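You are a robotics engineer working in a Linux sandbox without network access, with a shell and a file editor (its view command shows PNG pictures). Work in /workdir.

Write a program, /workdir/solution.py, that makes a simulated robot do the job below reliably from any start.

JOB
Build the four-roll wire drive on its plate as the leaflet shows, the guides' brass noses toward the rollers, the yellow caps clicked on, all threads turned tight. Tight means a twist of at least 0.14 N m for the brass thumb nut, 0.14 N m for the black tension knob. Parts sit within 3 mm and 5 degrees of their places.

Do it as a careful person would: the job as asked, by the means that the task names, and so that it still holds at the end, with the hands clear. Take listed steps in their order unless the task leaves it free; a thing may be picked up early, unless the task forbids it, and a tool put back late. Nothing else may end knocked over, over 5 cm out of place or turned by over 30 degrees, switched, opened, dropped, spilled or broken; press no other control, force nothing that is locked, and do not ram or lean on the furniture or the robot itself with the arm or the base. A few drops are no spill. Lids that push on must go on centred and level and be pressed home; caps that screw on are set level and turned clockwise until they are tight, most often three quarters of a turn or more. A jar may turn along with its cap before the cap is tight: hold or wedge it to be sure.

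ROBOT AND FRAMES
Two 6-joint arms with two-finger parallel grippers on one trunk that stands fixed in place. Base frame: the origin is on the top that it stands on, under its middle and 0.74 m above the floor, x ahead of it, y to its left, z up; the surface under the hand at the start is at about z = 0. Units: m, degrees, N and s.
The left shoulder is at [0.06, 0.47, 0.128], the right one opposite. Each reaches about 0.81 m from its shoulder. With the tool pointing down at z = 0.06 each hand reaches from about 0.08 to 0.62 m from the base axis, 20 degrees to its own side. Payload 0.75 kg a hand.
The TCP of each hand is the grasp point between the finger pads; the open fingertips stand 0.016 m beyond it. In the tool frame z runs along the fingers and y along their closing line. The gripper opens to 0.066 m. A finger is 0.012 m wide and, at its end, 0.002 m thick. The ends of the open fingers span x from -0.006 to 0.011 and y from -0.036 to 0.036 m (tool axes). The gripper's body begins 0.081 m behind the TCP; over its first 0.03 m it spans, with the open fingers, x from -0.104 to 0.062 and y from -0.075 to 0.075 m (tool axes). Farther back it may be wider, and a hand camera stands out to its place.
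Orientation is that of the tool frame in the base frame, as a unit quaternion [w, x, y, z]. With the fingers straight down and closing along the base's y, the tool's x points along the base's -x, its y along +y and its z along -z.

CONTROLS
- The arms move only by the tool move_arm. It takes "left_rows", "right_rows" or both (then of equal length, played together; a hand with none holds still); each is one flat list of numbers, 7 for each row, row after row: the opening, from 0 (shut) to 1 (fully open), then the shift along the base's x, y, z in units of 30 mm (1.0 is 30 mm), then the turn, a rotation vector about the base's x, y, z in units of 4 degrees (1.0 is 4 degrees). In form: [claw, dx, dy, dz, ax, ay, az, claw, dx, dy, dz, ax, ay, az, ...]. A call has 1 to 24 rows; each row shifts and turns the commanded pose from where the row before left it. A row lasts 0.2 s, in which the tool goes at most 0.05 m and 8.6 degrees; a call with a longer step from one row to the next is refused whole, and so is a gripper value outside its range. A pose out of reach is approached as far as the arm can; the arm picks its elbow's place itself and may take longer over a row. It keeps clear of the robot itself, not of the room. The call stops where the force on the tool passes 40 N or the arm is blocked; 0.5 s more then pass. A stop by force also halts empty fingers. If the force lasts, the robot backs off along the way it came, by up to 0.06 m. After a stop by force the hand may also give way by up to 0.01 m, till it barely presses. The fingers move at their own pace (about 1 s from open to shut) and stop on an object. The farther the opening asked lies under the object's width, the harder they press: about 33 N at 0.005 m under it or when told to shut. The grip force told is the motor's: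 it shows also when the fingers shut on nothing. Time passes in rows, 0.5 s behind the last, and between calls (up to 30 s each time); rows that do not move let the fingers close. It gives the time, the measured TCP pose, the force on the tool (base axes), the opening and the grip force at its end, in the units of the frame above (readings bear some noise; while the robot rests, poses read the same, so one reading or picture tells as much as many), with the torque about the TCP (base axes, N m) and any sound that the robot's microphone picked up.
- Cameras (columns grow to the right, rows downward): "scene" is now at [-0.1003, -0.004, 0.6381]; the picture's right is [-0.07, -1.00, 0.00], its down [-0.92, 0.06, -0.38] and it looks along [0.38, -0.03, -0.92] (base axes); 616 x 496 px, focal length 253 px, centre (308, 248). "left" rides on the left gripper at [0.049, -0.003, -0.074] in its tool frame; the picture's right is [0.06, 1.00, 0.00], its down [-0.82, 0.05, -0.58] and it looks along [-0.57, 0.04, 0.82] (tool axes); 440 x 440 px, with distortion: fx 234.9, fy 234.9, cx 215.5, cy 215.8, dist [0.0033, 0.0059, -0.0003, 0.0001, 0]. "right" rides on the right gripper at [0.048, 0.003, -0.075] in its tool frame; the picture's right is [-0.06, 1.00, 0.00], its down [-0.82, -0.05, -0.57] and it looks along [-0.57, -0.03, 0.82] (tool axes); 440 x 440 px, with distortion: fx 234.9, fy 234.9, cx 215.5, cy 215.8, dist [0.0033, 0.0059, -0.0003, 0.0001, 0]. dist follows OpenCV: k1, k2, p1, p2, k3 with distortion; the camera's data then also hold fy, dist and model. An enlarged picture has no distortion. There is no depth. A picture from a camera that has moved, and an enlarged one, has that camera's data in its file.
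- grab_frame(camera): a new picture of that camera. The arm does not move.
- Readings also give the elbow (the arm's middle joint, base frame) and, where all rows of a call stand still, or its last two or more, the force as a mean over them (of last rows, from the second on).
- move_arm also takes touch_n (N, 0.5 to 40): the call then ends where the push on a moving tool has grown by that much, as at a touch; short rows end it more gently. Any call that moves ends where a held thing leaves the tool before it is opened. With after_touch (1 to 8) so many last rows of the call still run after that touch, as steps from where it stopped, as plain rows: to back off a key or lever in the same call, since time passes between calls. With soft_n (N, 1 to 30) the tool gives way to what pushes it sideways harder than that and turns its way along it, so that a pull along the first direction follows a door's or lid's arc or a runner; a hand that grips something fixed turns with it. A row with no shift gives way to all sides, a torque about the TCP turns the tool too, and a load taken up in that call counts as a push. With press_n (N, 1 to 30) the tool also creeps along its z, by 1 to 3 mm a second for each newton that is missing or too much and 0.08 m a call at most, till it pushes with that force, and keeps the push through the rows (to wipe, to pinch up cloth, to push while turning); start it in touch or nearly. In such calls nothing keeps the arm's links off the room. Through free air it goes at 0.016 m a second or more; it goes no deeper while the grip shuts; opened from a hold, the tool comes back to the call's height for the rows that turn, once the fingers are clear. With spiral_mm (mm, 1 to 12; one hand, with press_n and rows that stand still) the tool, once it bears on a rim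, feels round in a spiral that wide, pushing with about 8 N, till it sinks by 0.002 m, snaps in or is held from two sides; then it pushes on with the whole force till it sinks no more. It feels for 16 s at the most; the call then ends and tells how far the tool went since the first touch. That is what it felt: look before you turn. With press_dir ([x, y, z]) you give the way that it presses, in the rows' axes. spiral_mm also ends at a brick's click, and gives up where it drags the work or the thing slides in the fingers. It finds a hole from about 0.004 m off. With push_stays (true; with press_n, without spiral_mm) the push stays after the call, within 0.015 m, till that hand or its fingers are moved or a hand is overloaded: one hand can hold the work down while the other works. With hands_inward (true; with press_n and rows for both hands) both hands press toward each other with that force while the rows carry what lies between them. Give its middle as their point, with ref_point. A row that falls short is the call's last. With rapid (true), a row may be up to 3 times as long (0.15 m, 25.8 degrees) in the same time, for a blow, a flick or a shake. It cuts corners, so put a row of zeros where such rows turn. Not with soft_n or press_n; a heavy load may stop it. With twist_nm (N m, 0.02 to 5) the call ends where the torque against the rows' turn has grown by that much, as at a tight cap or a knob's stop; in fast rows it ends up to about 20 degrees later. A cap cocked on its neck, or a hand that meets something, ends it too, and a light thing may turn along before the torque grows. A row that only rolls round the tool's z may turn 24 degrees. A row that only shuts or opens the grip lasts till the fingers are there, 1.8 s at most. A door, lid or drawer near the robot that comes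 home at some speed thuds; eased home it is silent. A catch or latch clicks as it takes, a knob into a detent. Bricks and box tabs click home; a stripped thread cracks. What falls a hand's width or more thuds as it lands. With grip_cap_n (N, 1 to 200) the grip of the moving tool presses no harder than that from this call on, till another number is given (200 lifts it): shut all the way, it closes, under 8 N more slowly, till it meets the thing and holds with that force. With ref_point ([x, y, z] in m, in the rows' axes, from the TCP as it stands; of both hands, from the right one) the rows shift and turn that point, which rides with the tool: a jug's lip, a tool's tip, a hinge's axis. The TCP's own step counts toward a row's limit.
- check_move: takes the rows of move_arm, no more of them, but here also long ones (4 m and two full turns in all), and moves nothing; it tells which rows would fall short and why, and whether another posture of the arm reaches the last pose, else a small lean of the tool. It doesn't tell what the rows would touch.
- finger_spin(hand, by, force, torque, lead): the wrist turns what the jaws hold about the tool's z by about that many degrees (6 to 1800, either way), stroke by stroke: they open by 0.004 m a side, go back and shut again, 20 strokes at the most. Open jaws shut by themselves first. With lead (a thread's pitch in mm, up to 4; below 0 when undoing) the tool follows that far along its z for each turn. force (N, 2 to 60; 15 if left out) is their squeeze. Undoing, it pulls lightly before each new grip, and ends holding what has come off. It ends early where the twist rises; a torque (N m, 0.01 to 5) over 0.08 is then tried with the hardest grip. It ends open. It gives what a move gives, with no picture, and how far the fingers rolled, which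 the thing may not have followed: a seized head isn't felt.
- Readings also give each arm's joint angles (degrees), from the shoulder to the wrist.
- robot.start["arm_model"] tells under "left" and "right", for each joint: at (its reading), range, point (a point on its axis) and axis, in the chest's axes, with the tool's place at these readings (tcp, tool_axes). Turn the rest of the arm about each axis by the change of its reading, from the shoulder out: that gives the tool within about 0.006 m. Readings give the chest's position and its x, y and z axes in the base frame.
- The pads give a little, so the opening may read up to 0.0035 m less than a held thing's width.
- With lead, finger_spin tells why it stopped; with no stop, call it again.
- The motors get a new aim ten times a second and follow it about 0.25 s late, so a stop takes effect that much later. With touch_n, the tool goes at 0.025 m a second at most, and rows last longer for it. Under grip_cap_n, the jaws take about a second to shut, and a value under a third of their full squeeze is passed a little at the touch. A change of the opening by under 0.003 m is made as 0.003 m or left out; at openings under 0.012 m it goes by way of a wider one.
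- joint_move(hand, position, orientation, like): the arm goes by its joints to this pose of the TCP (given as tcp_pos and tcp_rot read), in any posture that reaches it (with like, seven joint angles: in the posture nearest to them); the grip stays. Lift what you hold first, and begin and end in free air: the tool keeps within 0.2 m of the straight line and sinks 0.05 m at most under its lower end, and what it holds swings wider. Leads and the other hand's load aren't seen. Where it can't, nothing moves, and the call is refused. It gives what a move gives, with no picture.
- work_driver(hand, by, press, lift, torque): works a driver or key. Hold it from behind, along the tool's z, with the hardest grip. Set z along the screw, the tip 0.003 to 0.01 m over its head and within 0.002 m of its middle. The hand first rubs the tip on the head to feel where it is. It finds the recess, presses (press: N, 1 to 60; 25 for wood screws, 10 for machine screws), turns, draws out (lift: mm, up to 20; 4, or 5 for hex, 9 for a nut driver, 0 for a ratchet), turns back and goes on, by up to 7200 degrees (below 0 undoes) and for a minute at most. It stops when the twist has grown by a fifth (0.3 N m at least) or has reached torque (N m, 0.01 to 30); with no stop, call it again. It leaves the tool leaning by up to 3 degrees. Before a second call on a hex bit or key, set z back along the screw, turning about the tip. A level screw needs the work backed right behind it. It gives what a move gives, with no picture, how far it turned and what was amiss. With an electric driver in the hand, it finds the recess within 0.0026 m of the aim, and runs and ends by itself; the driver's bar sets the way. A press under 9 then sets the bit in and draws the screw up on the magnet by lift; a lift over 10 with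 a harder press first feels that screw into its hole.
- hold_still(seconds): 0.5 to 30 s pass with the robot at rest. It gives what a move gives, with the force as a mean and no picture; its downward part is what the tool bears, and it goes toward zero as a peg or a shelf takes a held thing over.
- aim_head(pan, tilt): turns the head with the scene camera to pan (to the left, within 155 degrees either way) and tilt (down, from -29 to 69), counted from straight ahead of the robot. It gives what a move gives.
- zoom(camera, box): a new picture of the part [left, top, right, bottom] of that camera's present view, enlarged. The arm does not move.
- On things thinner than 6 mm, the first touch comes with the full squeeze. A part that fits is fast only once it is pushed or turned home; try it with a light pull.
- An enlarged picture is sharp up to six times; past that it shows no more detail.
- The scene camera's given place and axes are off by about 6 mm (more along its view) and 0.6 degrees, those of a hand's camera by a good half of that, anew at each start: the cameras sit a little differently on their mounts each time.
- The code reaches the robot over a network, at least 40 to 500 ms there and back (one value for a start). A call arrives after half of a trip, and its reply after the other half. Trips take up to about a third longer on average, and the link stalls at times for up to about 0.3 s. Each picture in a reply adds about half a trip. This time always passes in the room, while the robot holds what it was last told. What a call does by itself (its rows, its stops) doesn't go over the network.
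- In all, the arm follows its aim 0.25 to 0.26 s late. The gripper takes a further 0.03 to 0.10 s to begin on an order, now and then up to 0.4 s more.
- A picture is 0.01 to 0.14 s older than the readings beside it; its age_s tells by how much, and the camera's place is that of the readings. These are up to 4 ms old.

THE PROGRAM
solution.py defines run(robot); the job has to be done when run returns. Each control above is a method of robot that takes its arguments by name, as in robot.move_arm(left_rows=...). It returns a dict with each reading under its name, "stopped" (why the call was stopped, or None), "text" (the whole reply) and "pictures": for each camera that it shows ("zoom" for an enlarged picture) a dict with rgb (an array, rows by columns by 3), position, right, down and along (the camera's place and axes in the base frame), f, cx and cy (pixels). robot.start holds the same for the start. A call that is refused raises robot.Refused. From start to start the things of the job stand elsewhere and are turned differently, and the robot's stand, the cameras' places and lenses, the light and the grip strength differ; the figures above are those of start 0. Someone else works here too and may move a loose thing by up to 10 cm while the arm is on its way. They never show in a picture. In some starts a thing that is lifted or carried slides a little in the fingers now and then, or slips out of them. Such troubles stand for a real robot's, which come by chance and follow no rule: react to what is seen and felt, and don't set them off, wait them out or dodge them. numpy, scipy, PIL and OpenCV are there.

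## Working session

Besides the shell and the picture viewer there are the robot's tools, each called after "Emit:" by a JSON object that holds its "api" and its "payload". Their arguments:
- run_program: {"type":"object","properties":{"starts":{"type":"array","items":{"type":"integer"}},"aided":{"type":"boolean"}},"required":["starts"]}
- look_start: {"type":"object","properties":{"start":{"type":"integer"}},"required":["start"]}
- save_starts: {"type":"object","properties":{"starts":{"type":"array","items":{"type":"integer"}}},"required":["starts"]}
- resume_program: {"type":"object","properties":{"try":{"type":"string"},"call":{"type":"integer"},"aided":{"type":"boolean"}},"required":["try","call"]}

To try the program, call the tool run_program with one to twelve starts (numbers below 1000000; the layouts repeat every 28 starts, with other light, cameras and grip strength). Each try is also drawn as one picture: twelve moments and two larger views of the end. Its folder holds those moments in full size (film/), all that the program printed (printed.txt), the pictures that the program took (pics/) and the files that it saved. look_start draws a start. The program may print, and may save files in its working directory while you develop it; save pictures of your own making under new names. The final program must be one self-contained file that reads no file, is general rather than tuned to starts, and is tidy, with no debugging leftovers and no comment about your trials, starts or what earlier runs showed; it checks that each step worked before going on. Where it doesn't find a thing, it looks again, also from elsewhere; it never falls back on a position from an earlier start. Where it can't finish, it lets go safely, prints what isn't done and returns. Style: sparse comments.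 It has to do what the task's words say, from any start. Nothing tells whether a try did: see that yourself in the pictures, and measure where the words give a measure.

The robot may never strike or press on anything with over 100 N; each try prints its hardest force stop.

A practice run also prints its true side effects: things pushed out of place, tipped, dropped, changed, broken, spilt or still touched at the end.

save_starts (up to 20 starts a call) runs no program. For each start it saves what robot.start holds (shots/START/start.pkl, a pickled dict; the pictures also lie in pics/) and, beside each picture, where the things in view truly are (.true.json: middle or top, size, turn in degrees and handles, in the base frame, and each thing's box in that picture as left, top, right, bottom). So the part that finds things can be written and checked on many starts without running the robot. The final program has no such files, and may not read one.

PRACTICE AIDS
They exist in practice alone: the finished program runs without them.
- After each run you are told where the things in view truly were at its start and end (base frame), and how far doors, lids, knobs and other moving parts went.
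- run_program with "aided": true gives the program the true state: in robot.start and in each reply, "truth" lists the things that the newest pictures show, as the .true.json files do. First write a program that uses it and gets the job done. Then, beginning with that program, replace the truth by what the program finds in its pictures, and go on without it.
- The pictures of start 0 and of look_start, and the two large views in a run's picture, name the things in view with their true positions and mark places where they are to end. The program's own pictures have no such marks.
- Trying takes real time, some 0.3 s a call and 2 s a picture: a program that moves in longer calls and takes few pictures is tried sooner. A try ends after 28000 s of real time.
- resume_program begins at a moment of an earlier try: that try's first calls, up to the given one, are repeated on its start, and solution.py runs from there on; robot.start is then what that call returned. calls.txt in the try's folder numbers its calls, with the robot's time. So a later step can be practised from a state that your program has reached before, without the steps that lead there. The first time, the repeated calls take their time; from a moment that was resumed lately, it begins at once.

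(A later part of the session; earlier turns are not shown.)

```bash
cd /workdir && cat src/e_grasp.py src/f_bench.py
```

```text
# ---------------------------------------------------------------- grasps and the room they need

LEANS = (0, 10, -10, 20, -20, 30, -30)
RIGHTING_LEANS, LAYING_LEANS = (-45, 50), (-70, 70, -90, 90, -110, 110, -130, 135)
EDGE_LEAN = -25  # takes a part beside the arm's own stand with the edges of the fingers
FOOT_WIDTHS = {NUT: 27.0, KNOB: 19.5}
PAD_DEPTH = 12.0


class Obstacle:
    """The upright box or cylinder round a solid, reaching down without end."""

    def __init__(self, corners, T):
        low, high = corners.min(0), corners.max(0)
        middle, half = (low + high)[:2] / 2, (high - low)[:2] / 2
        is_round = np.linalg.norm(corners[:, :2] - middle, axis=1).max() < 1.05 * half.min()
        self.radius = half.min() if is_round else 0.0
        self.half = half - self.radius
        self.to_own = inv(T @ pose((*middle, high[2])))

    def distance(self, points):
        p = apply(self.to_own, points)
        beyond = np.abs(p[..., :2]) - self.half
        side = np.linalg.norm(np.maximum(beyond, 0), axis=-1) + np.minimum(beyond.max(-1), 0) - self.radius
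        return np.hypot(np.maximum(side, 0), np.maximum(p[..., 2], 0)) + np.minimum(np.maximum(side, p[..., 2]), 0)


def clearance(obstacles, points, enough=30.0):
    """The least distance of each set of points (the last two axes) from the obstacles."""
    flat = points.reshape(-1, 3)
    least = np.full(len(flat), enough)
    for obstacle in obstacles:
        near = np.abs(flat @ obstacle.to_own[0, :3] + obstacle.to_own[0, 3]) < obstacle.half[0] + obstacle.radius + enough
        if near.any():
            least[near] = np.minimum(least[near], obstacle.distance(flat[near]))
    return least.reshape(points.shape[:-1]).min(-1)


def finger_points(opening):
    """Points along the fingers' edges, most closely toward their tips."""
    (lower, _), _, (upper, _), _ = fingers(opening)
    rim = np.r_[np.eye(4), [[0, 0.5, 0, 0.5]]]
    shares = np.r_[0:0.5:0.06, 0.6:1.01:0.2][:, None, None]
    points = np.r_[(rim @ (lower[:4] * (1 - shares) + lower[4:] * shares)).reshape(-1, 3), upper]
    return np.r_[points, points * [1, -1, 1]]


class Grasp:
    """A way to hold a part: the hand turned about the part's axis and leaning about its closing line.

    With a skew the hand comes down askew to a guide, which the fingers turn straight as they shut.
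    """

    def __init__(self, kind, turn, lean, skew=0):
        self.kind, self.turn, self.lean, self.skew = kind, turn, lean, skew
        lengthwise = kind.is_guide and turn % 180 != 0
        self.width, pads = 23.0 if lengthwise else kind.grip_width, (0, 0, kind.grip_height + FINGERTIP - PAD_DEPTH)
        if lengthwise and abs(lean) < 60:  # above the noses
            pads = (-3.5 * np.sign(lean) * (lean in RIGHTING_LEANS), 0, 30)
        elif lengthwise or abs(lean) > 120:  # by the foot
            self.width, pads = FOOT_WIDTHS.get(kind, self.width), (0, 0, 3 if kind is NUT else 6)
        self.span = self.width + 0.4 * abs(skew)
        self.frame = upright((0, 0, 0), turn) @ pose(pads)
        across = 7 if lean == EDGE_LEAN else 0 if kind in THREADED else 2.5
        self.hold = pose((across, 0, PAD_DEPTH)) @ inv(tool_at((0, 0, 0), 0, lean))
        self.style = (lean, turn % kind.period if kind.is_guide else 0)
        self.awkwardness = min(5, (lean / 20) ** 2) + 4 * lengthwise + abs(skew) / 4 + 2 * (lean == EDGE_LEAN)
        self.opening = FULL_OPENING

    def tool(self, T):
        """The tool's pose for the part at pose T."""
        return T @ upright((0, 0, 0), self.skew) @ self.frame @ inv(self.hold)


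def best_grasps(arms, obstacles, kind, T, lift, gaps, leans=LEANS, skews=(0,)):
    """For each arm and style of grasp, the cost and the best grasp that is free from a pose to so far above it."""
    turns = [(turn, skew) for turn in range(0, 360, 90 if kind.is_guide else 15) for skew in skews
             if not skew or kind.is_guide and turn % 180 == 0]
    grasps = [Grasp(kind, turn, lean, skew) for lean in leans for turn, skew in turns]
    grasps = [grasp for grasp in grasps if abs(grasp.tool(T)[2, 1]) < 0.1 and grasp.tool(T)[2, 2] < -0.55]
    if not grasps:
        return {}
    tools = np.array([grasp.tool(T) for grasp in grasps])
    close = [obstacle for obstacle in obstacles if obstacle.distance(T[:3, 3]) < 130]
    hands = np.array([apply(tool, HAND) for tool in tools])
    body_room = np.minimum(clearance(obstacles, hands), hands[..., 2].min(1) + 4)
    finger_room = np.array([clearance(close, np.array([apply(tool, finger_points(grasp.span + 2 * gap))
                                                       for grasp, tool in zip(grasps, tools)])) for gap in gaps])
    margins = np.minimum(finger_room, 1.5 * np.array(gaps)[:, None])
    best = {}
    for grasp, tool, room, margin in zip(grasps, tools, body_room, margins.T):
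        grasp.opening = grasp.span + 2 * gaps[margin.argmax()]
        grasp.room = margin.max()
        if room < 10 or grasp.room < 1.5:
            continue
        for arm in arms:
            ease = min(arm.ease(tool), arm.ease(raised(tool, lift)))
            if ease < 0:
                continue
            twist = wrap(yaw_of(tool) + 180 - arm.bearing(T[:3, 3])[0])
            cost = grasp.awkwardness + 12 / grasp.room + 20 / room + 12 / (ease + 4) + (twist / 120) ** 2
            if cost < best.get((arm, grasp.style), (np.inf,))[0]:
                best[arm, grasp.style] = cost, grasp
    return best


# ---------------------------------------------------------------- the bench

class Bench:
    """What is known of the plate, the loose parts and the leaflet, and the looking that keeps it up to date."""

    def __init__(self, robot):
        self.robot, self.sounds = robot, []
        self.arms = [Arm(robot, side, self.sounds) for side in ("left", "right")]
        self.lens = View(robot.start["pictures"]["scene"])
        self.parts, self.mounted, self.upset = [], [], set()
        self.stands = [lathe("mixed", (52, 0), (45, 60), sides=12)]
        self.stands += [lathe("mixed", *profile, at=arm.shoulder[:2], sides=12)
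                        for arm in self.arms for profile in (((106, 0), (106, 22)), ((65, 0), (65, 160)))]
        self.stands += [block("mixed", (x - 200, x - 60), (y - 56, y + 56), (0, 70)) for x, y, _ in
                        (arm.shoulder for arm in self.arms)]
        self.calibration = self.leaflet = None
        self.head_error = np.eye(4)

    @property
    def plate(self):
        return self.calibration.plate

    def overlook(self, middle, width):
        """A picture from the scene camera; middle and width are in focal lengths from its axis."""
        half = self.lens.size / self.lens.size[0] * min(width * self.lens.f, self.lens.size[0]) / 2
        middle = np.clip(self.lens.centre + np.array(middle) * self.lens.f, half, self.lens.size - half)
        box = np.round(np.r_[middle - half, middle + half]).astype(int).tolist()
        view = View(self.robot.zoom(camera="scene", box=box)["pictures"]["zoom"])
        view.pose = view.reported @ self.head_error
        view.fingers = [(fingers(arm.width), inv(view.pose) @ arm.tool) for arm in self.arms]
        return view

    def fixtures(self, view):
        """Everything known that is not a loose part and may cover the table in a view."""
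        base = inv(view.pose)
        return [(self.stands, base), (LEAFLET, base @ self.leaflet), *view.fingers,
                ([(corners, "mixed") for corners, _ in plate_solids(UP, self.mounted)], base @ self.plate)]

    def obstacles(self, but=None):
        """What the hands must keep clear of, but for one loose part."""
        pole = lathe("mixed", (28, 0), (28, 700), at=(-10, 0), sides=12)
        bodies = [([*self.stands, pole], np.eye(4)), ([BEHIND_LEAFLET], self.leaflet),
                  (plate_solids(UP), self.plate), *((seat.kind.plain, self.plate @ seat.pose) for seat in self.mounted),
                  *((part.stance.solids, part.frame) for part in self.parts if part is not but)]
        return [Obstacle(corners, T) for solids, T in bodies for corners, _ in solids]

    def free_spots(self):
        """Roomy places on the table, those between the two arms first."""
        grid = np.array([(x, y, 0) for x in range(90, 480, 15) for y in range(-330, 331, 15)], float)
        room = clearance(self.obstacles(), grid[:, None], 60.0)
        farther = np.max([np.hypot(*(grid - arm.shoulder)[:, :2].T) for arm in self.arms], axis=0)
        spots = []
        for k in np.argsort(farther - 3 * room):
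            if len(spots) < 12 and room[k] > 36 and all(np.linalg.norm(grid[k] - spot) > 50 for spot in spots):
                spots.append(grid[k])
        return spots

    def take_in(self, views, farthest=np.inf):
        """Brings the list of loose parts up to date with what these views show."""
        kinds = [kind for kind in KINDS if any(seat.kind is kind and seat not in self.mounted for seat in SEATS)]
        stances = [stance for kind in kinds for stance in [kind.standing] + kind.lying * (kind in self.upset)]
        solid = [Obstacle(plate_solids(UP)[2][0], self.plate), Obstacle(BEHIND_LEAFLET[0], self.leaflet),
                 *(Obstacle(corners, np.eye(4)) for corners, _ in self.stands)]
        found = []
        for view in views:
            fixtures = self.fixtures(view)
            colours = Colours(view, fixtures)
            places = [(stance, place) for stance in stances for place in likely_places(colours, stance)]
            places += [(stance, part.middle) for stance in stances for part in self.parts if part.kind is stance.kind]
            found += filter(None, (find_part(colours, fixtures, stance, place, farthest) for stance, place in places))
            self.parts = [part for part in self.parts if not colours.rules_out(part)]
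        found = distinct(part for part in found if clearance(solid, part.frame[None, :3, 3]) > part.kind.grip_width / 2 - 3)
        found = [new for new in found if new.score > LEAST_SCORE or any(map(new.confirms, self.parts))]
        found = [new for new in found if all(new.overrides(part) for part in self.parts if part.distance(new.middle) <= 22)]
        self.parts = found + [part for part in self.parts if all(part.distance(new.middle) > 22 for new in found)]
        for p in found: log('   found', p.kind.name, 'LYING' * p.stance.is_lying, p.frame[:3, 3], round(yaw_of(p.frame)), p.score, np.array(p.dbg)) #D
        return found

    def doubt(self, part):
        part.score -= 0.15
        if part.score < LEAST_SCORE:
            self.parts.remove(part)

    def survey(self):
        self.take_in([self.overlook((aside, 0.08), 1.12) for aside in (-0.52, 0, 0.52)])

    def set_up(self):
        """Finds the plate, calibrates both arms and the scene camera on it, and finds the parts."""
        for arm in self.arms:
            arm.jump(arm.park)
        view, fit = self.find_plate()
        for arm in self.arms:
            self.calibrate(arm)
            arm.glide(arm.park)
        self.head_error = inv(view.reported) @ self.plate @ inv(fit.T)
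        self.survey()

    def find_plate(self):
        for pan, tilt in ((0, 60), (0, 52), (15, 60), (-15, 60)):
            self.robot.aim_head(pan=pan, tilt=tilt)
            wide = self.overlook((0, 0.08), 1.12)
            T = inv(wide.reported) @ spot_plate(wide)
            close = self.overlook(T[:2, 3] / T[2, 3], 300 / T[2, 3])
            fit = Fit(close, plate_solids(inv(T)[:3, 3]), T, [6, 6, 8, 0.6, 0.6, 3], (16, 10, 6, 3, 2))
            log('plate', fit.support, fit.count, step_of(close.reported @ fit.T) / UNITS) #D
            if fit.support > 0.6 and fit.count > 150:
                seen = close.reported @ fit.T
                self.leaflet = spot_leaflet(wide, seen)
                self.calibration = Calibration(self.arms, upright((*seen[:2, 3], PLATE_HEIGHT), yaw_of(seen)))
                return close, fit
        raise Trouble("the plate was not found")

    def see_plate(self, view, rough=False, seats=()):
        """Fits the plate in a hand camera's picture; None if too little of it shows."""
        T = inv(view.pose) @ self.plate
        solids, before = plate_solids(inv(T)[:3, 3], [*self.mounted, *seats]), view.fingers
        if rough:
            guesses = [T @ upright((0, 0, dz), yaw) for dz in (-14, 0, 14) for yaw in range(-9, 10, 3)]
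            T, _ = sweep(view, solids, guesses, view.f * 0.22, 3, before=before)
            fit = Fit(view, solids, T, [10, 10, 10, 5, 5, 5], (10, 8, 6, 4, 2.5, 2), before=before)
        else:
            fit = Fit(view, solids, T, [3, 3, 3, 1, 1, 1], (5, 3, 2), before=before)
        log('see plate', fit.support, fit.count, step_of(inv(self.plate) @ view.pose @ fit.T) / UNITS) #D
        return fit if fit.support > 0.65 and fit.count > 60 else None

    def calibrate(self, arm):
        """Looks at the fingers, then at the plate from several sides."""
        direction, distance = arm.bearing(self.plate[:3, 3])
        far = min(distance, 525)
        stations = [(0, far, 140, 0, 0), (7, far, 150, -60, 0), (0, distance - 190, 130, 0, 20),
                    (-7, far, 150, 60, 0), (0, far - 60, 170, 25, 0), (0, far - 60, 150, -25, 10)]
        fingers_seen = plate_seen = 0
        for aside, out, height, heading, lean in stations:
            arm.glide(tool_at(arm.out_at(direction + aside, out, height), direction + heading, lean))
            view = arm.look()
            if fingers_seen < 2:
                fingers_seen += self.calibration.see_fingers(arm, view)
            fit = self.see_plate(view, rough=True)
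            if fit:
                plate_seen += 1
                self.calibration.of_plate.append(Sighting(arm, view, fit))
                self.calibration.solve()
                log('calib', self.calibration.x) #D
            if plate_seen >= 4 and fingers_seen:
                return
        raise Trouble(f"the {arm.side} hand camera could not be calibrated")
```

```bash
cd /workdir && sed -n 1,300p src/g_job.py
```

```text
# ---------------------------------------------------------------- the job

CARRY_HEIGHT = 150.0
HOVER = 42.0
PICK_GAPS, RELEASE_GAPS = (8, 5, 3), (4.5, 2.5)
ATTEMPTS = 9
STROKE_END = 160.0
TIGHT = 0.14
WRIST_FRICTION = 0.07


class Load:
    """A part in the fingers, with its hold as the hand camera last saw it."""

    def __init__(self, arm, grasp):
        self.arm, self.grasp, self.kind, self.hold = arm, grasp, grasp.kind, grasp.hold
        self.solids = [(apply(inv(grasp.frame), corners), material) for corners, material in self.kind.fine]
        self.phase, self.support = 0.0, None
        self.is_fast = False
        self.misses = 0

    @property
    def is_held(self):
        return self.arm.opening == 0 and -3.5 < self.arm.width - self.grasp.width < 1.5

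    @property
    def in_camera(self):
        return inv(self.arm.mount) @ self.hold @ upright((0, 0, 0), self.phase)

    @property
    def foot(self):
        """The part's pose in the tool frame."""
        return self.hold @ inv(self.grasp.frame)

    @property
    def is_askew(self):
        slide = step_of(inv(self.grasp.hold) @ self.hold)
        return np.linalg.norm(slide[:3]) > 7 or abs(slide[4]) > (5 if self.kind in THREADED else 13) * DEG

    def look(self):
        view = self.arm.look()
        view.fingers.append((self.solids, self.in_camera))
        return view

    def measure(self):
        """Looks at how the part lies in the fingers; tells whether that has changed."""
        arm = self.arm
        if not self.is_held:
            raise Trouble(f"the {self.kind.name} is not in the fingers")
        if self.grasp.lean not in LEANS:
            return False
        middle = self.in_camera[:3, 3]
        view = arm.look(220 + middle[:2] / middle[2] * 235, 180)
        scene = {"before" if self.kind in (DRIVE_GEAR, HUB_GEAR) else "behind": view.fingers}
        as_before = Fit(view, self.solids, self.in_camera, [0.005] * 6, (2,), **scene).support if self.support else 0.0
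        log('hold kept', as_before, self.support) #D
        if as_before > 0.85 * (self.support or 1):
            return False
        toothed = self.kind.period and not self.kind.is_guide
        phases = np.linspace(-0.5, 0.5, 7)[1:] * self.kind.period if toothed else [0]
        fits = []
        for pitch in (0, -6, 6, -13, 13, -22, 22):
            tipped = inv(arm.mount) @ self.hold @ pose(turn=rot([0, pitch * DEG, 0]))
            guesses = [pose(tipped[:3, 3] * farther) @ tipped @ upright((0, 0, 0), phase)
                       for phase in phases for farther in (-0.04, 0, 0.04)]
            T, _ = sweep(view, self.solids, guesses, 30, 2, **scene)
            fits.append(Fit(view, self.solids, T, [3, 3, 3, 0.5, 2, 3], (6, 4, 3, 2, 2), **scene))
            if fits[-1].support > 0.9 * (self.support or 0.65):
                break
        fit = max(fits, key=lambda fit: fit.support - 0.005 * tilt_of(inv(self.in_camera) @ fit.T))
        seen = arm.mount @ fit.T
        log('hold', len(fits), fit.support, fit.count, step_of(inv(self.grasp.hold) @ seen) / UNITS, 'width', arm.width) #D
        if fit.support < as_before + 0.12:
            return False
        self.support = fit.support
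        self.phase = 0.0 if self.kind.is_guide else yaw_of(inv(self.grasp.hold) @ seen)
        self.hold = seen @ upright((0, 0, 0), -self.phase)
        return True


class Job:
    def __init__(self, robot):
        self.robot, self.bench = robot, Bench(robot)
        self.arm, self.load = self.bench.arms[0], None
        self.tried, self.relayed, self.begun = Counter(), [], False

    # ---- moving about

    def travel(self, arm, goal):
        """Takes a hand up, across and down to a pose, with the other hand out of its way."""
        if arm is not self.arm:
            if not are_near(self.arm.tool, self.arm.park, 30, 30):
                self.travel(self.arm, self.arm.park)
            self.arm = arm
            arm.jump(arm.park)  # a stop of the other arm has reset this one's command too
        if np.hypot(*(arm.tool - goal)[:2, 3]) < 15 and np.linalg.norm(step_of(inv(goal) @ arm.tool)[3:]) < 15 * DEG:
            return arm.glide(goal)
        start, end = arm.aloft(arm.tool, CARRY_HEIGHT), arm.aloft(goal, CARRY_HEIGHT)
        obstacles, hand = self.bench.obstacles(), np.r_[HAND, finger_points(FULL_OPENING)[::9] + 15 * UP]
        routes = []
        for limit in (800, 500, 440, 380, 320):
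            route = [self.between(arm, start, end, share, limit) for share in (0.15, 0.5, 0.85)]
            knots = [arm.joints_for(T) for T in (start, *route, end)]
            passing = [arm.true_pose(a + (b - a) * share) for a, b in zip(knots, knots[1:]) for share in (0.3, 0.65, 1)]
            room = clearance(obstacles, np.array([apply(T, hand) for T in passing]), 15.0).min()
            routes.append((room + 3 * min(3, *map(arm.ease, passing)), route))
        log('travel', arm.side, [round(r[0], 1) for r in routes]) #D
        best = max(merit for merit, _ in routes)
        arm.glide(start, *next(route for merit, route in routes if merit > best - 1), end, goal)

    @staticmethod
    def between(arm, start, end, share, limit):
        a, b = arm.joints_for(start), arm.joints_for(end)
        T = arm.true_pose(a + (b - a) * share)
        direction, distance = arm.bearing(T[:3, 3])
        return pose(arm.out_at(direction, np.clip(distance, 225, limit), max(T[2, 3], CARRY_HEIGHT)), T[:3, :3])

    def let_go(self):
        arm, opening, self.load = self.arm, self.load.grasp.opening, None
        arm.grip(opening)
        arm.glide(arm.aloft(raised(arm.tool, 30), 0), speed=12)

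    # ---- planning

    def picks(self, part):
        bench = self.bench
        leans = RIGHTING_LEANS * (part.kind in bench.upset) + (LAYING_LEANS if part.stance.is_lying else (*LEANS, EDGE_LEAN))
        return best_grasps(bench.arms, bench.obstacles(part), part.kind, part.pose, HOVER, PICK_GAPS, leans, (0, 25, -25))

    def mounts(self, seat):
        bench = self.bench
        return best_grasps(bench.arms, bench.obstacles(), seat.kind, bench.plate @ seat.pose, seat.top - seat.height + 10,
                           RELEASE_GAPS, (0,) if seat.kind in THREADED else LEANS)

    def relays(self, stances, ways_on):
        """For each arm and style of grasp, the best way to set a part down so that it can be taken anew for a way on."""
        best = {}
        for spot in self.bench.free_spots()[::2 if len(stances) > 2 else 1]:
            for part in (Part(stance, upright(spot, yaw)) for stance in stances for yaw in range(0, stance.period or 1, 45)):
                there = self.picks(part)
                onward = min((cost + ways_on[key][0] for key, (cost, _) in there.items() if key in ways_on), default=200)
                onward += 6 * sum(part.distance(earlier.middle) < 40 for earlier in self.relayed)
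                for key, (cost, grasp) in there.items():
                    if cost + onward < best.get(key, (np.inf,))[0]:
                        best[key] = cost + onward, grasp, part
        return best

    def ways_on(self, seat):
        """Ever longer ways for a part in the hand: onto its seat, by standing it down, by laying it down elsewhere."""
        ways = self.mounts(seat)
        yield ways
        for stances in ([seat.kind.standing], seat.kind.lying * (seat.kind in self.bench.upset)):
            ways = self.relays(stances, ways)
            yield ways

    def plan(self, seat):
        """The arm, the part and the grasp to begin with; None if no known part can be taken."""
        def detour(arm, tool):
            off = step_of(inv(raised(tool, HOVER)) @ arm.tool)
            return min(1.0, np.linalg.norm(off[:3]) / 50 + np.linalg.norm(off[3:]))

        def picks():
            return [(cost + self.tried[key] + detour(key[0], grasp.tool(part.pose)) - 8 * min(part.score, 0.75), key, part, grasp)
                    for part in self.bench.parts if part.kind is seat.kind for key, (cost, grasp) in self.picks(part).items()]

        options = picks()
        for onward in self.ways_on(seat) if options else ():
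            while plans := [(cost + onward[key][0], key[0], *rest) for cost, key, *rest in options if key in onward]:
                _, arm, part, grasp = min(plans, key=lambda plan: plan[0])
                if arm.reaches(grasp.tool(part.pose)):
                    return arm, part, grasp
                options = picks()
        return None

    # ---- fetching

    def search(self, seat):
        """Looks ever more thoroughly for a part for the seat, and gives the plan for it."""
        bench = self.bench
        bench.upset.add(seat.kind)
        self.travel(self.arm, self.arm.park)
        bench.survey()
        for arm in bench.arms:
            arm.refused.clear()
        stations = [(arm, (x, -arm.hand * y, 190)) for y in (60, 260, 480) for x in (380, 200) for arm in bench.arms]
        for arm, place in stations:
            plan = self.plan(seat)
            if plan:
                return plan
            station = arm.aloft(tool_at(place, arm.bearing(place)[0], -15), 0)
            if arm.ease(station) > 0 and clearance(bench.obstacles(), apply(station, HAND)) > 20:
                self.travel(arm, station)
                bench.take_in([arm.look()], 400)
        raise Trouble(f"no {seat.kind.name} was found within reach")

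    def approach(self, seat):
        """Brings an open hand over a part for the seat, until the hand's own camera sees it there; gives the plan."""
        bench, in_sight = self.bench, []
        for _ in range(10):
            arm, part, grasp = self.plan(seat) or self.search(seat)
            log('plan', seat.name, arm.side, part.pose[:3, 3], 'pick', grasp.turn, grasp.lean, grasp.room, grasp.opening) #D
            hover = raised(grasp.tool(part.pose), HOVER)
            if part in in_sight and are_near(arm.tool, hover, 20, 20):
                return arm, part, grasp
            arm.opening = FULL_OPENING
            self.tried[arm, grasp.style] += 1
            self.travel(arm, hover)
            in_sight = bench.take_in([arm.look()], 230)
            if part in bench.parts:
                log('UNSEEN', part.kind.name, part.pose[:3, 3], part.score) #D
                bench.doubt(part)
            else:
                self.tried[arm, grasp.style] -= 1
        raise Trouble(f"the hand did not get over the {seat.kind.name}")

    def fetch(self, seat):
        bench = self.bench
        arm, part, grasp = self.approach(seat)
        self.tried[arm, grasp.style] += 1
        hover = raised(grasp.tool(part.pose), HOVER)
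        arm.opening = grasp.opening
        arm.glide(hover, raised(hover, 4 - HOVER), speed=14)
        view = arm.look()
        kind, solids, fixtures = part.kind, part.stance.seen(inv(view.pose) @ part.frame), bench.fixtures(view)
        T, _ = sweep(view, solids, [inv(view.pose) @ part.frame], 8, 2, before=fixtures)
        fit = Fit(view, solids, T, [1, 1, 1, 0.2, 0.2, 5], (5, 2.5, 2), before=fixtures, spacing=2.0)
        colours = Colours(view, fixtures)
        coloured = max(colours.share_coloured(part.stance, fit.T, material) for material in kind.colours)
        log('at part', fit.support, coloured, (view.pose @ fit.T)[:3, 3], (view.pose @ fit.T - part.frame)[:3, 3]) #D
        is_seen = fit.support > 0.25 and fit.support + coloured > 0.75
        if not is_seen and colours.share_shown(part.stance, inv(view.pose) @ part.frame) > 0.15:
            raise Trouble(f"the {kind.name} is not between the fingers")
        bench.parts.remove(part)
        self.close_on(grasp, view.pose @ fit.T @ part.stance.rest if is_seen else part.pose)
        arm.glide(hover, speed=20)
        self.load.measure()

    def close_on(self, grasp, T):
        """Centres the open fingers on the part at pose T and shuts them."""
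        arm, pads = self.arm, grasp.hold[:3, 3]
        for _ in range(4):
            miss = apply(T, grasp.frame[:3, 3]) - apply(arm.tool, pads)
            log('  centre', miss) #D
            if np.abs(miss).max() < 1.0:
                break
            arm.inch(miss, pads)
        arm.grip(0)
        self.load = Load(arm, grasp)
        log('gripped', arm.width, arm.reply[arm.side + '_grip_force']) #D
        if not self.load.is_held:
            raise Trouble(f"the fingers missed the {grasp.kind.name}")

    def set_down(self, seat):
        """Puts the load on a free spot of the table, to be taken anew."""
        arm, load, bench = self.arm, self.load, self.bench
        key = arm, load.grasp.style
        for _ in range(6):
            relay = next((ways[key] for ways in islice(self.ways_on(seat), 1, None) if key in ways), None)
            if not relay:
                break
            _, load.grasp, part = relay
            log('RELAY', arm.side, part.middle, part.stance.is_lying, load.grasp.turn, load.grasp.lean) #D
            if not arm.reaches(load.grasp.tool(part.pose)):
                continue
            self.travel(arm, arm.aloft(raised(part.pose, HOVER) @ inv(load.foot), 0))
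            bench.take_in([load.look()], 230)
            if all(other.distance(part.middle) > 45 for other in bench.parts):
                load.measure()
                arm.glide(raised(part.pose, 5) @ inv(load.foot), speed=14)
                arm.sink((arm.tool @ load.foot - part.pose)[2, 3] + 4, load.foot[:3, 3])
                bench.parts.append(part)
                self.relayed.append(part)
                return self.let_go()
        raise Trouble(f"there is no room to set the {load.kind.name} down")

    # ---- mounting

    def locate(self, seats=()):
        """The plate's pose as the working hand sees it."""
        view = (self.load or self.arm).look()
        fit = self.bench.see_plate(view, seats=seats)
        return view.pose @ fit.T if fit else self.bench.plate

    def foot_height(self, plate):
        return (inv(plate) @ self.arm.tool @ self.load.foot)[2, 3]

    def hover_over(self, seat):
        """Brings the load over its peg, at the place from where the shoulder alone can lower it."""
        arm, load = self.arm, self.load
        for _ in range(3):
            entry = raised(self.bench.plate @ seat.pose, seat.entry - seat.height)
            tool = load.grasp.tool(entry) if seat.kind in THREADED else entry @ inv(load.foot)
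            tool = pose(entry[:3, 3] - (tool @ load.foot)[:3, 3]) @ tool
            if load.is_askew or arm.ease(tool) < -2:
                load.misses += 2
                raise Trouble(f"the {seat.kind.name} has slid in the fingers")
            q = arm.joints_for(tool)
            q[1] += (seat.top - seat.entry + 10) / arm.jacobian(q, load.foot[:3, 3])[2, 1]
            self.travel(arm, arm.true_pose(q))
            before = load.hold
```

```bash
cd /workdir && sed -n 300,570p src/g_job.py
```

```text
            before = load.hold
            if not load.measure() or tilt_of(inv(before) @ load.hold) < 2:
                return

    def line_up(self, seat):
        """Inches the load until it would sink right onto its peg; gives the plate's pose as last seen."""
        arm, load = self.arm, self.load
        point = load.foot[:3, 3]
        for attempt in range(11):
            plate = self.locate()
            foot = arm.tool @ load.foot
            miss = apply(plate, (*seat.aim, seat.entry)) - foot[:3, 3]
            spare = -miss[2] - (seat.top - seat.entry)
            miss += miss[2] * arm.sinking(point)
            spin = wrap(yaw_of(plate @ seat.pose) - yaw_of(foot)) * seat.kind.is_guide
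            log('  align', miss[:2], spare, spin) #D
            if np.hypot(*miss[:2]) < 0.5 + 0.01 * attempt ** 2 and spare < 9 and abs(spin) < 1.2:
                return plate
            arm.inch(miss + (0 if 2 < spare < 8 else spare - 5) * arm.sinking(point), point, spin, True)
        raise Trouble(f"the {seat.name} could not be lined up")

    def enter(self, seat):
        """Starts the load on its peg."""
        arm, load = self.arm, self.load
        self.hover_over(seat)
        plate = self.line_up(seat)
        point = load.foot[:3, 3]
        arm.sink(self.foot_height(plate) - seat.entry + 6, point)
        log('PUSH', seat.name, self.where(seat, plate), arm.force) #D
        for wiggle, reach in ((2, 3.5), (4, 2.0)):
            foot = inv(plate) @ arm.tool @ load.foot
            if foot[2, 3] > seat.entry - 2.5 and np.hypot(*foot[:2, 3] - seat.at) < reach:
                arm.press(2.5, point, wiggle)
                log('WIGGLE', wiggle, self.where(seat, plate), arm.force) #D
        load.measure()
        plate = self.locate()
        foot = inv(plate) @ arm.tool @ load.foot
        depth = seat.entry - foot[2, 3]
        log('ENTERED', seat.entry, self.where(seat, plate), arm.force) #D
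        if depth < 1.5 or np.hypot(*foot[:2, 3] - seat.at) > min(3.5, 2 + 0.3 * depth) or tilt_of(foot) > 8:
            raise Trouble(f"the {seat.name} did not go onto its peg")
        return plate

    def push_home(self, seat, plate):
        arm, load = self.arm, self.load
        arm.glide(plate @ seat.pose @ inv(load.foot), speed=6, free=False)
        for force, wiggle in ((3, 0), (4, 2), (7, 4)):
            arm.press(force, load.foot[:3, 3], wiggle)
            load.measure()
            plate = self.locate()
            log('PRESSED', force, seat.height, self.where(seat, plate), arm.force) #D
            if self.foot_height(plate) < seat.height + 1.5:
                return
        raise Trouble(f"the {seat.name} did not go home")

    @property
    def is_clicked(self):
        return self.bench.sounds[-1:] == ["snap"]

    def click(self, seat):
        """Presses on a cap with the shut fingertips until it is heard to snap in."""
        arm = self.arm
        arm.grip(0)
        tips = np.array([2.5 - np.clip(arm.tool[2, 0] / DEG, -5, 5), 0, FINGERTIP])
        for _ in range(4):
            miss = apply(self.locate([seat]), (*seat.at, seat.height + CAP.height)) - apply(arm.tool, tips)
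            aside = miss + miss[2] * arm.sinking(tips)
            log('  over cap', miss, aside) #D
            if np.hypot(*aside[:2]) < 1.5:
                break
            arm.inch(aside, tips)
        arm.sink(-miss[2], tips)
        for force in (16, 22, 27):
            arm.press(force, tips)
            log('CLICK', force, self.bench.sounds, apply(inv(self.bench.plate) @ arm.tool, tips)) #D
            if self.is_clicked:
                break
        arm.sink(-20, tips)
        arm.grip(FULL_OPENING)
        if not self.is_clicked:
            raise Trouble(f"the {seat.name} did not click on")

    def catch_thread(self, seat):
        """Gives the first turn under a light push, and tries it with a light pull."""
        arm, load = self.arm, self.load
        point = load.foot[:3, 3]
        arm.send([arm.inverse(raised(arm.aim, -4))])
        arm.roll_to(STROKE_END)
        arm.relax()
        low = arm.tool[2, 3]
        arm.sink(-6, point)
        log('PULL', arm.tool[2, 3] - low, arm.force) #D
        if arm.tool[2, 3] > low + 3.5:
            raise Trouble(f"the {seat.name} did not catch its thread")
        load.is_fast = True
        arm.relax()

    def regrip(self, roll):
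        """Opens the fingers, rolls the wrist back and takes the load again, a little lower."""
        arm = self.arm
        arm.grip(self.load.grasp.opening)
        drop = (arm.roll - roll) / 360
        stopped = arm.roll_to(roll)
        arm.send([arm.inverse(raised(arm.aim, -drop))])
        arm.grip(0)
        if stopped or not self.load.is_held:
            raise Trouble(f"the fingers lost the {self.load.kind.name}")

    def tighten(self, seat):
        """Runs a thread down stroke by stroke, until it takes the twist."""
        arm = self.arm
        for _ in range(14):
            self.regrip(-STROKE_END)
            stopped = arm.roll_to(STROKE_END, twist_nm=0.1)
            log('STROKE', arm.roll, arm.twist, self.where(seat, self.bench.plate), arm.force, arm.width) #D
            if stopped and self.takes_twist():
                return
        raise Trouble(f"the {seat.name} does not get tight")

    def takes_twist(self):
        """Turns on in small steps; tells whether the twist came to be well above the one asked for."""
        self.regrip(-60)
        twists = []
        for roll in range(-57, -15, 3):
            self.arm.roll_to(roll)
            twists.append(self.arm.twist - WRIST_FRICTION)
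            if len(twists) >= 3 and np.mean(twists[-3:]) > 1.6 * TIGHT:
                break
        log('TWISTS', np.array(twists), self.arm.force, self.arm.width) #D
        return np.mean(twists[-3:]) > 1.6 * TIGHT or np.mean(twists[-8:]) > 1.1 * TIGHT

    def inspect(self, seat):
        """The seat's pose as the working hand sees it; None if its part is not there."""
        view, kind = self.arm.look(), seat.kind
        plate = self.bench.see_plate(view, seats=[seat])
        T = (plate.T if plate else inv(view.pose) @ self.bench.plate) @ seat.pose
        if kind is MIDDLE_GUIDE:
            evidence = Fit(view, kind.plain, T, [0.3, 0.3, 0.5, 0.1, 0.1, 1], (3, 2), before=view.fingers, spacing=2.0).support
        else:
            evidence = Colours(view, view.fingers).share_coloured(kind.standing, T, kind.material)
        log('INSPECT', seat.name, evidence) #D
        return view.pose @ T if evidence > 0.4 else None

    def take_on_peg(self, seat):
        """Looks at a seat again and takes hold of the part on it; tells whether there was one."""
        mounts = self.mounts(seat)
        if not mounts:
            raise Trouble(f"no hand gets at the {seat.name}")
        (arm, _), (_, grasp) = min(mounts.items(), key=lambda item: item[1][0])
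        arm.opening = grasp.opening
        self.travel(arm, arm.aloft(raised(grasp.tool(self.bench.plate @ seat.pose), seat.entry - seat.height + 25), 0))
        T = self.inspect(seat)
        if T is None:
            return False
        view = arm.look()
        guesses = [inv(view.pose) @ raised(T, height) for height in np.arange(0, seat.entry - seat.height + 2, 1.5)]
        T = view.pose @ sweep(view, seat.kind.plain, guesses, 2, 1, before=view.fingers)[0]
        arm.glide(raised(grasp.tool(T), 2), speed=10)
        self.close_on(grasp, self.locate([seat]) @ raised(seat.pose, (inv(self.bench.plate) @ T)[2, 3] - seat.height))
        self.load.is_fast = seat.kind in THREADED or self.is_clicked
        self.load.measure()
        return True

    def take_for(self, seat):
        """Gets a part into a hand in such a grasp that it can go onto the seat."""
        for _ in range(4):
            if not self.load:
                self.fetch(seat)
            mount = self.mounts(seat).get((self.arm, self.load.grasp.style))
            if mount and not self.load.is_askew and self.load.misses < 2:
                self.load.grasp = mount[1]
                return
            self.set_down(seat)
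        raise Trouble(f"no grasp suits the {seat.name}")

    def bring(self, seat):
        """Gets the seat's part onto its peg, from wherever an earlier attempt has left it; gives the plate's pose."""
        if self.begun and not self.load:
            self.begun = self.take_on_peg(seat)
            if self.begun:
                return self.locate()
        self.take_for(seat)
        self.begun = True
        return self.enter(seat)

    def install(self, seat):
        plate = self.bring(seat)
        if seat.kind in THREADED:
            if not self.load.is_fast:
                self.catch_thread(seat)
            self.tighten(seat)
        elif seat.kind is not CAP:
            self.push_home(seat, plate)
        self.let_go()
        if self.inspect(seat) is None:
            raise Trouble(f"the {seat.name} did not stay in its place")
        if seat.kind is CAP:
            self.click(seat)
        elif seat.kind in THREADED:
            self.arm.back_off(20)

    def recover(self):
        """Gets the hand clear after a trouble, keeping hold of a loose part, or looking where it has fallen."""
        arm, load = self.arm, self.load
        is_lost = load and not load.is_fast and not load.is_held
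        if load and (is_lost or load.is_fast):
            self.load = None
            arm.grip(min(FULL_OPENING, max(load.grasp.opening, arm.width + 8)))
        elif load:
            load.misses += 1
        arm.back_off(np.clip(CARRY_HEIGHT - arm.tool[2, 3], 10, 50))
        if is_lost:
            self.bench.upset.add(load.kind)
            self.travel(arm, arm.park)
            self.bench.survey()

    def fill(self, seat):
        """Installs a seat's part, in as many attempts as that takes."""
        self.tried, self.relayed, self.begun = Counter(), [], False
        self.bench.sounds.clear()
        for arm in self.bench.arms:
            arm.refused.clear()
        for attempt in range(ATTEMPTS):
            try:
                if attempt:
                    self.recover()
                return self.install(seat)
            except (Trouble, self.robot.Refused) as trouble:
                log('TROUBLE', seat.name, trouble) #D
                if attempt == ATTEMPTS - 1:
                    raise

    def build(self):
        self.bench.set_up()
        for seat in SEATS:
            self.fill(seat)
            self.bench.mounted.append(seat)
            log('MOUNTED', seat.name) #D
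        self.travel(self.arm, self.arm.park)

    def give_up(self, seat):
        """Sets down what is in the hand and takes both hands clear."""
        for _ in range(3):
            with suppress(Trouble, self.robot.Refused):
                self.recover()
                if self.load:
                    self.set_down(seat)
                    self.arm.back_off(50)
                for arm in self.bench.arms:
                    arm.jump(arm.aloft(arm.tool, CARRY_HEIGHT))
                    arm.jump(arm.park)
                return

    def where(self, seat, plate): #D
        return step_of(inv(plate @ upright((*seat.at, 0), yaw_of(seat.pose))) @ self.arm.tool @ self.load.foot) / UNITS #D


def run(robot):
    robot = Proxy(robot) #D
    job = Job(robot)
    try:
        job.build()
        print("The wire drive is built.")
        log('DONE') #D
    except Exception as trouble:
        log(traceback.format_exc()) #D
        open_seats = [seat for seat in SEATS if seat not in job.bench.mounted]
        print(f"Stopped: {trouble}. Not done: {', '.join(seat.name for seat in open_seats) or 'nothing'}.")
        job.give_up(open_seats[0] if open_seats else None)
    finally: dump() #D
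```

```bash
cd /workdir && cat src/e_detect.py
```

```text
# ---------------------------------------------------------------- finding things in pictures

LEAST_SCORE = 0.48


def from_above(view, image, height, xs, ys):
    """A picture of the view laid out on a level plane, rows along x and columns along y."""
    x, y = np.meshgrid(xs, ys, indexing="ij")
    pixels = view.project(apply(inv(view.pose), np.dstack([x, y, np.full(x.shape, height)])))
    return cv2.remap(image.astype(np.float32), pixels.astype(np.float32), None, cv2.INTER_LINEAR,
                     borderMode=cv2.BORDER_REPLICATE)


def spot_plate(view):
    """The plate's rough pose, by matching the pattern of its bars, tenons and washers."""
    def detail(image):
        image = np.log(image + 20)
        return image - cv2.GaussianBlur(image, (0, 0), 8)

    xs, ys = np.arange(0, 640, 2.0), np.arange(-420, 420, 2.0)
    image = detail(from_above(view, view.smooth, PLATE_HEIGHT + 3, xs, ys))
    marks = [(corners, MATERIALS[m][0]) for corners, m in plate_solids(UP) if m in ("black", "brass")]
    matches = []
    for yaw in range(-180, 180, 4):
        pattern = np.full((140, 140, 3), MATERIALS["plate"][0], np.float32)
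        for corners, colour in marks:
            cells = apply(upright((140, 140, 0), yaw), corners)[:, 1::-1] / 2
            cv2.fillConvexPoly(pattern, cv2.convexHull(np.round(cells * 8).astype(np.int32)), colour, shift=3)
        _, score, _, (j, i) = cv2.minMaxLoc(cv2.matchTemplate(image, detail(pattern), cv2.TM_CCORR))
        matches.append((score, xs[i] + 140, ys[j] + 140, yaw))
    _, x, y, yaw = max(matches)
    return upright((x, y, PLATE_HEIGHT), yaw)


def spot_leaflet(view, plate):
    """The leaflet's pose, from the long bright edge of its foot behind the plate."""
    xs, ys = plate[0, 3] + np.arange(190, 420, 2.0), np.arange(-480, 480, 2.0)
    grey = np.log(from_above(view, view.smooth.mean(2), 0, xs, ys) + 20)
    rise = np.clip(np.gradient(grey, axis=0), -0.02, 0.08)
    matches = []
    for yaw in np.arange(-10, 10.1, 0.5):
        edge = np.zeros((41, 211), np.float32)
        slant = round(105 * np.sin(yaw * DEG))
        cv2.line(edge, (0, 20 + slant), (210, 20 - slant), 1.0)
        _, score, _, (j, i) = cv2.minMaxLoc(cv2.matchTemplate(rise, edge, cv2.TM_CCORR))
        matches.append((score, xs[i + 20], ys[j + 105], yaw))
    _, x, y, yaw = max(matches)
    return upright((x, y, 0), yaw) @ pose(turn=rot([0, LEAFLET_LEAN * DEG, 0]))


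class Colours:
    """Which pixels show each material, judged against the table round them; fixtures are left out."""

    def __init__(self, view, fixtures):
        self.view = view
        hidden = (paint(view, fixtures)[0] > 0).astype(np.uint8)
        rays = (np.dstack(np.meshgrid(*map(np.arange, view.size))) - view.centre) / view.f
        hidden[rays @ view.pose[2, :2] + view.pose[2, 2] > -0.15] = 1
        hidden[[0, -1]] = hidden[:, [0, -1]] = 1
        self.open = cv2.dilate(hidden, np.ones((3, 3))) == 0
        small, usable = view.smooth[::4, ::4] + 1, self.open[::4, ::4]
        grey = small.mean(2)
        table = np.median(small[usable & (grey >= np.percentile(grey[usable], 25))], axis=0)
        for blur, least, most in ((25, 0.55, 1.6), (12, 0.7, 1.2), (6, 0.75, 1.12)):
            ratio = small / table
            bare = usable & (ratio.min(2) > least) & (ratio.max(2) < most) & (np.ptp(ratio, axis=2) < 0.15)
            weight = np.dstack([bare] * 3).astype(np.float32)
            table = ((cv2.GaussianBlur(small * weight, (0, 0), blur) + 0.01 * table)
                     / (cv2.GaussianBlur(weight, (0, 0), blur) + 0.01))
        r, g, b = np.moveaxis((view.smooth + 1) / cv2.resize(table, tuple(view.size)), 2, 0)
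        golden = (r > 1.03 * g) & (r < 1.5 * g) & (r > 0.3)
        self.masks = {name: mask & self.open for name, mask in {
            "black": np.maximum(np.maximum(r, g), b) < 0.6 - 1.5 * np.maximum(abs(r - b) - 0.08, 0),
            "cream": (r > 1.09 * b) & (r < 1.5 * b) & (g > 1.03 * b) & (g > 0.55),
            "white": (b > 1.2) & (r < 1.1 * b),
            "red": (r > 1.45 * g) & (b > 0.78 * g) & (r > 0.5),
            "orange": (r > 1.55 * g) & (b < 0.78 * g) & (r > 0.4),
            "green": (g > 1.25 * r) & (g > 1.12 * b) & (g > 0.35),
            "blue": (b > 1.3 * r) & (b > 1.08 * g) & (b > 0.4),
            "yellow": golden & (g > 2.2 * b),
            "brass": golden & (g > 1.35 * b) & (g < 3.8 * b),
        }.items()}

    def silhouette(self, stance, T, material):
        solids = stance.seen(T)
        return np.array([False] + [own == material for _, own in solids])[paint(self.view, [(solids, T)])[0]]

    def agreement(self, stance, T, material):
        """The share of a part's silhouette that has its colour, less the share of a rim round it."""
        inside = self.silhouette(stance, T, material)
        rim = cv2.dilate(inside.astype(np.uint8), None, iterations=int(3 * self.view.f / T[2, 3]) + 1) > inside
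        mask, shown = self.masks[material], (inside & self.open).sum()
        if shown < max(0.25 * inside.sum(), 30):
            return 0.0
        return mask[inside].sum() / shown - mask[rim].sum() / ((rim & self.open).sum() + 1)

    def share_coloured(self, stance, T, material):
        shown = self.silhouette(stance, T, material) & self.open
        return self.masks[material][shown].sum() / (shown.sum() + 1)

    def share_shown(self, stance, T):
        corners = self.view.project(apply(T, np.concatenate([corners for corners, _ in stance.solids])))
        inside = self.silhouette(stance, T, stance.kind.material)
        return self.view.contains(corners).mean() * (inside & self.open).sum() / (inside.sum() + 1)

    def rules_out(self, part):
        """Whether the place of a part shows clearly and has nothing of its colours."""
        T = inv(self.view.pose) @ part.frame
        if not 50 < T[2, 3] < 2.0 * self.view.f or self.share_shown(part.stance, T) < 0.7:
            return False
        return all(self.share_coloured(part.stance, T, material) < 0.1 for material in part.kind.colours)

    def nose_evidence(self, stance, T):
        """Positive where brass shows at the place of a guide's nose, negative where it should and does not."""
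        return (self.masks["brass"][self.silhouette(stance, T, "brass") & self.open] - 0.2).sum()


class Part:
    """A loose part in an upright frame on the table, with how sure the look was that placed it."""

    def __init__(self, stance, frame, score=0.8):
        self.stance, self.kind, self.score = stance, stance.kind, score
        self.frame = upright(frame[:3, 3], yaw_of(frame) if stance.period else 0)
        self.pose = self.frame @ stance.rest
        self.middle = frame[:3, 3] + UP * stance.height / 2

    def distance(self, place):
        return np.hypot(*(self.middle - place)[:2])

    def confirms(self, known):
        return self.stance is known.stance and self.distance(known.middle) < 8

    def overrides(self, known):
        return self.score > known.score - (0.3 if self.kind is known.kind else 0.05)


def fit_resting(view, stance, place, fixtures, reach, yaws=None):
    """Fits a part that rests on the table within so many mm of a place."""
    eye, yaws = view.pose[:3, 3], yaws or np.arange(0, stance.period or 1, 15)
    for reach in (reach, 2.0):
        guesses = [inv(view.pose) @ upright((*place[:2], 0), yaw) for yaw in yaws]
        scale = view.f / max(guesses[0][2, 3], 40)
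        swept = [sweep(view, stance.seen(T), [T], reach * scale, max(1.0, scale), before=fixtures) for T in guesses]
        T = view.pose @ max(swept, key=lambda result: result[1])[0]
        ray = apply(T, UP * stance.height / 2) - eye
        place, yaws = T[:3, 3] - ray * T[2, 3] / ray[2], [yaw_of(T)]
    T = inv(view.pose) @ upright(place, yaws[0])
    return Fit(view, stance.seen(T), T, [5, 5, 0.8, 0.2, 0.2, 10], (max(3, 2 * scale), 2.5, 2), before=fixtures, spacing=2.0)


def likely_places(colours, stance):
    """The places on the table where a part's colour gathers."""
    xs, ys, material = np.arange(-45, 720, 3.0), np.arange(-600, 630, 3.0), stance.kind.material
    height = stance.height * (1.0 if material in ("white", "red", "green") else 0.5)
    density = cv2.GaussianBlur(from_above(colours.view, colours.masks[material], height, xs, ys), (0, 0), 3.6)
    peaks = (density > 0.15) & (density < 0.995) & (density == cv2.dilate(density, np.ones((9, 9))))
    return [(xs[i], ys[j], height) for i, j in np.argwhere(peaks)]


def find_part(colours, fixtures, stance, place, farthest):
    """The part that a view shows in this stance near a place, up to so far from the camera; else None."""
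    view, kind = colours.view, stance.kind
    seen_at = apply(inv(view.pose), place)
    if not view.contains(view.project(seen_at), 4) or seen_at[2] < 50 or np.linalg.norm(seen_at) > farthest:
        return None
    fit = fit_resting(view, stance, place, fixtures, 10)
    if stance.period == 360:
        T = view.pose @ fit.T
        reverse = fit_resting(view, stance, T[:3, 3], fixtures, 3, [yaw_of(T) + 180])
        fit = max(fit, reverse, key=lambda fit: colours.nose_evidence(stance, fit.T) if kind.is_guide else fit.support)
    T = fit.T
    if fit.support < 0.35 or abs((view.pose @ T)[2, 3]) > 7 or T[2, 3] < 40:
        return None
    agreement = max(colours.agreement(stance, T, material) for material in kind.colours)
    score = (2 * agreement + fit.support) / 3 * (0.6 + 0.4 * colours.share_shown(stance, T))
    nose_shows = kind is MIDDLE_GUIDE or kind.is_guide and stance.is_lying
    if nose_shows and colours.nose_evidence(stance, T) <= 0:
        score *= 0.6 if T[2, 3] < 200 else 0.95
    if agreement < 0.3 or score < 0.75 * LEAST_SCORE:
        return None
    part = Part(stance, view.pose @ T, score); part.dbg = (agreement, fit.support, colours.share_coloured(stance, T, "brass")); return part #D
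    return Part(stance, view.pose @ T, score)


def distinct(parts):
    """The surest of those parts that claim the same place."""
    kept = []
    for part in sorted(parts, key=lambda part: -part.score):
        if all(part.distance(other.middle) > 20 for other in kept):
            kept.append(part)
    return kept
```

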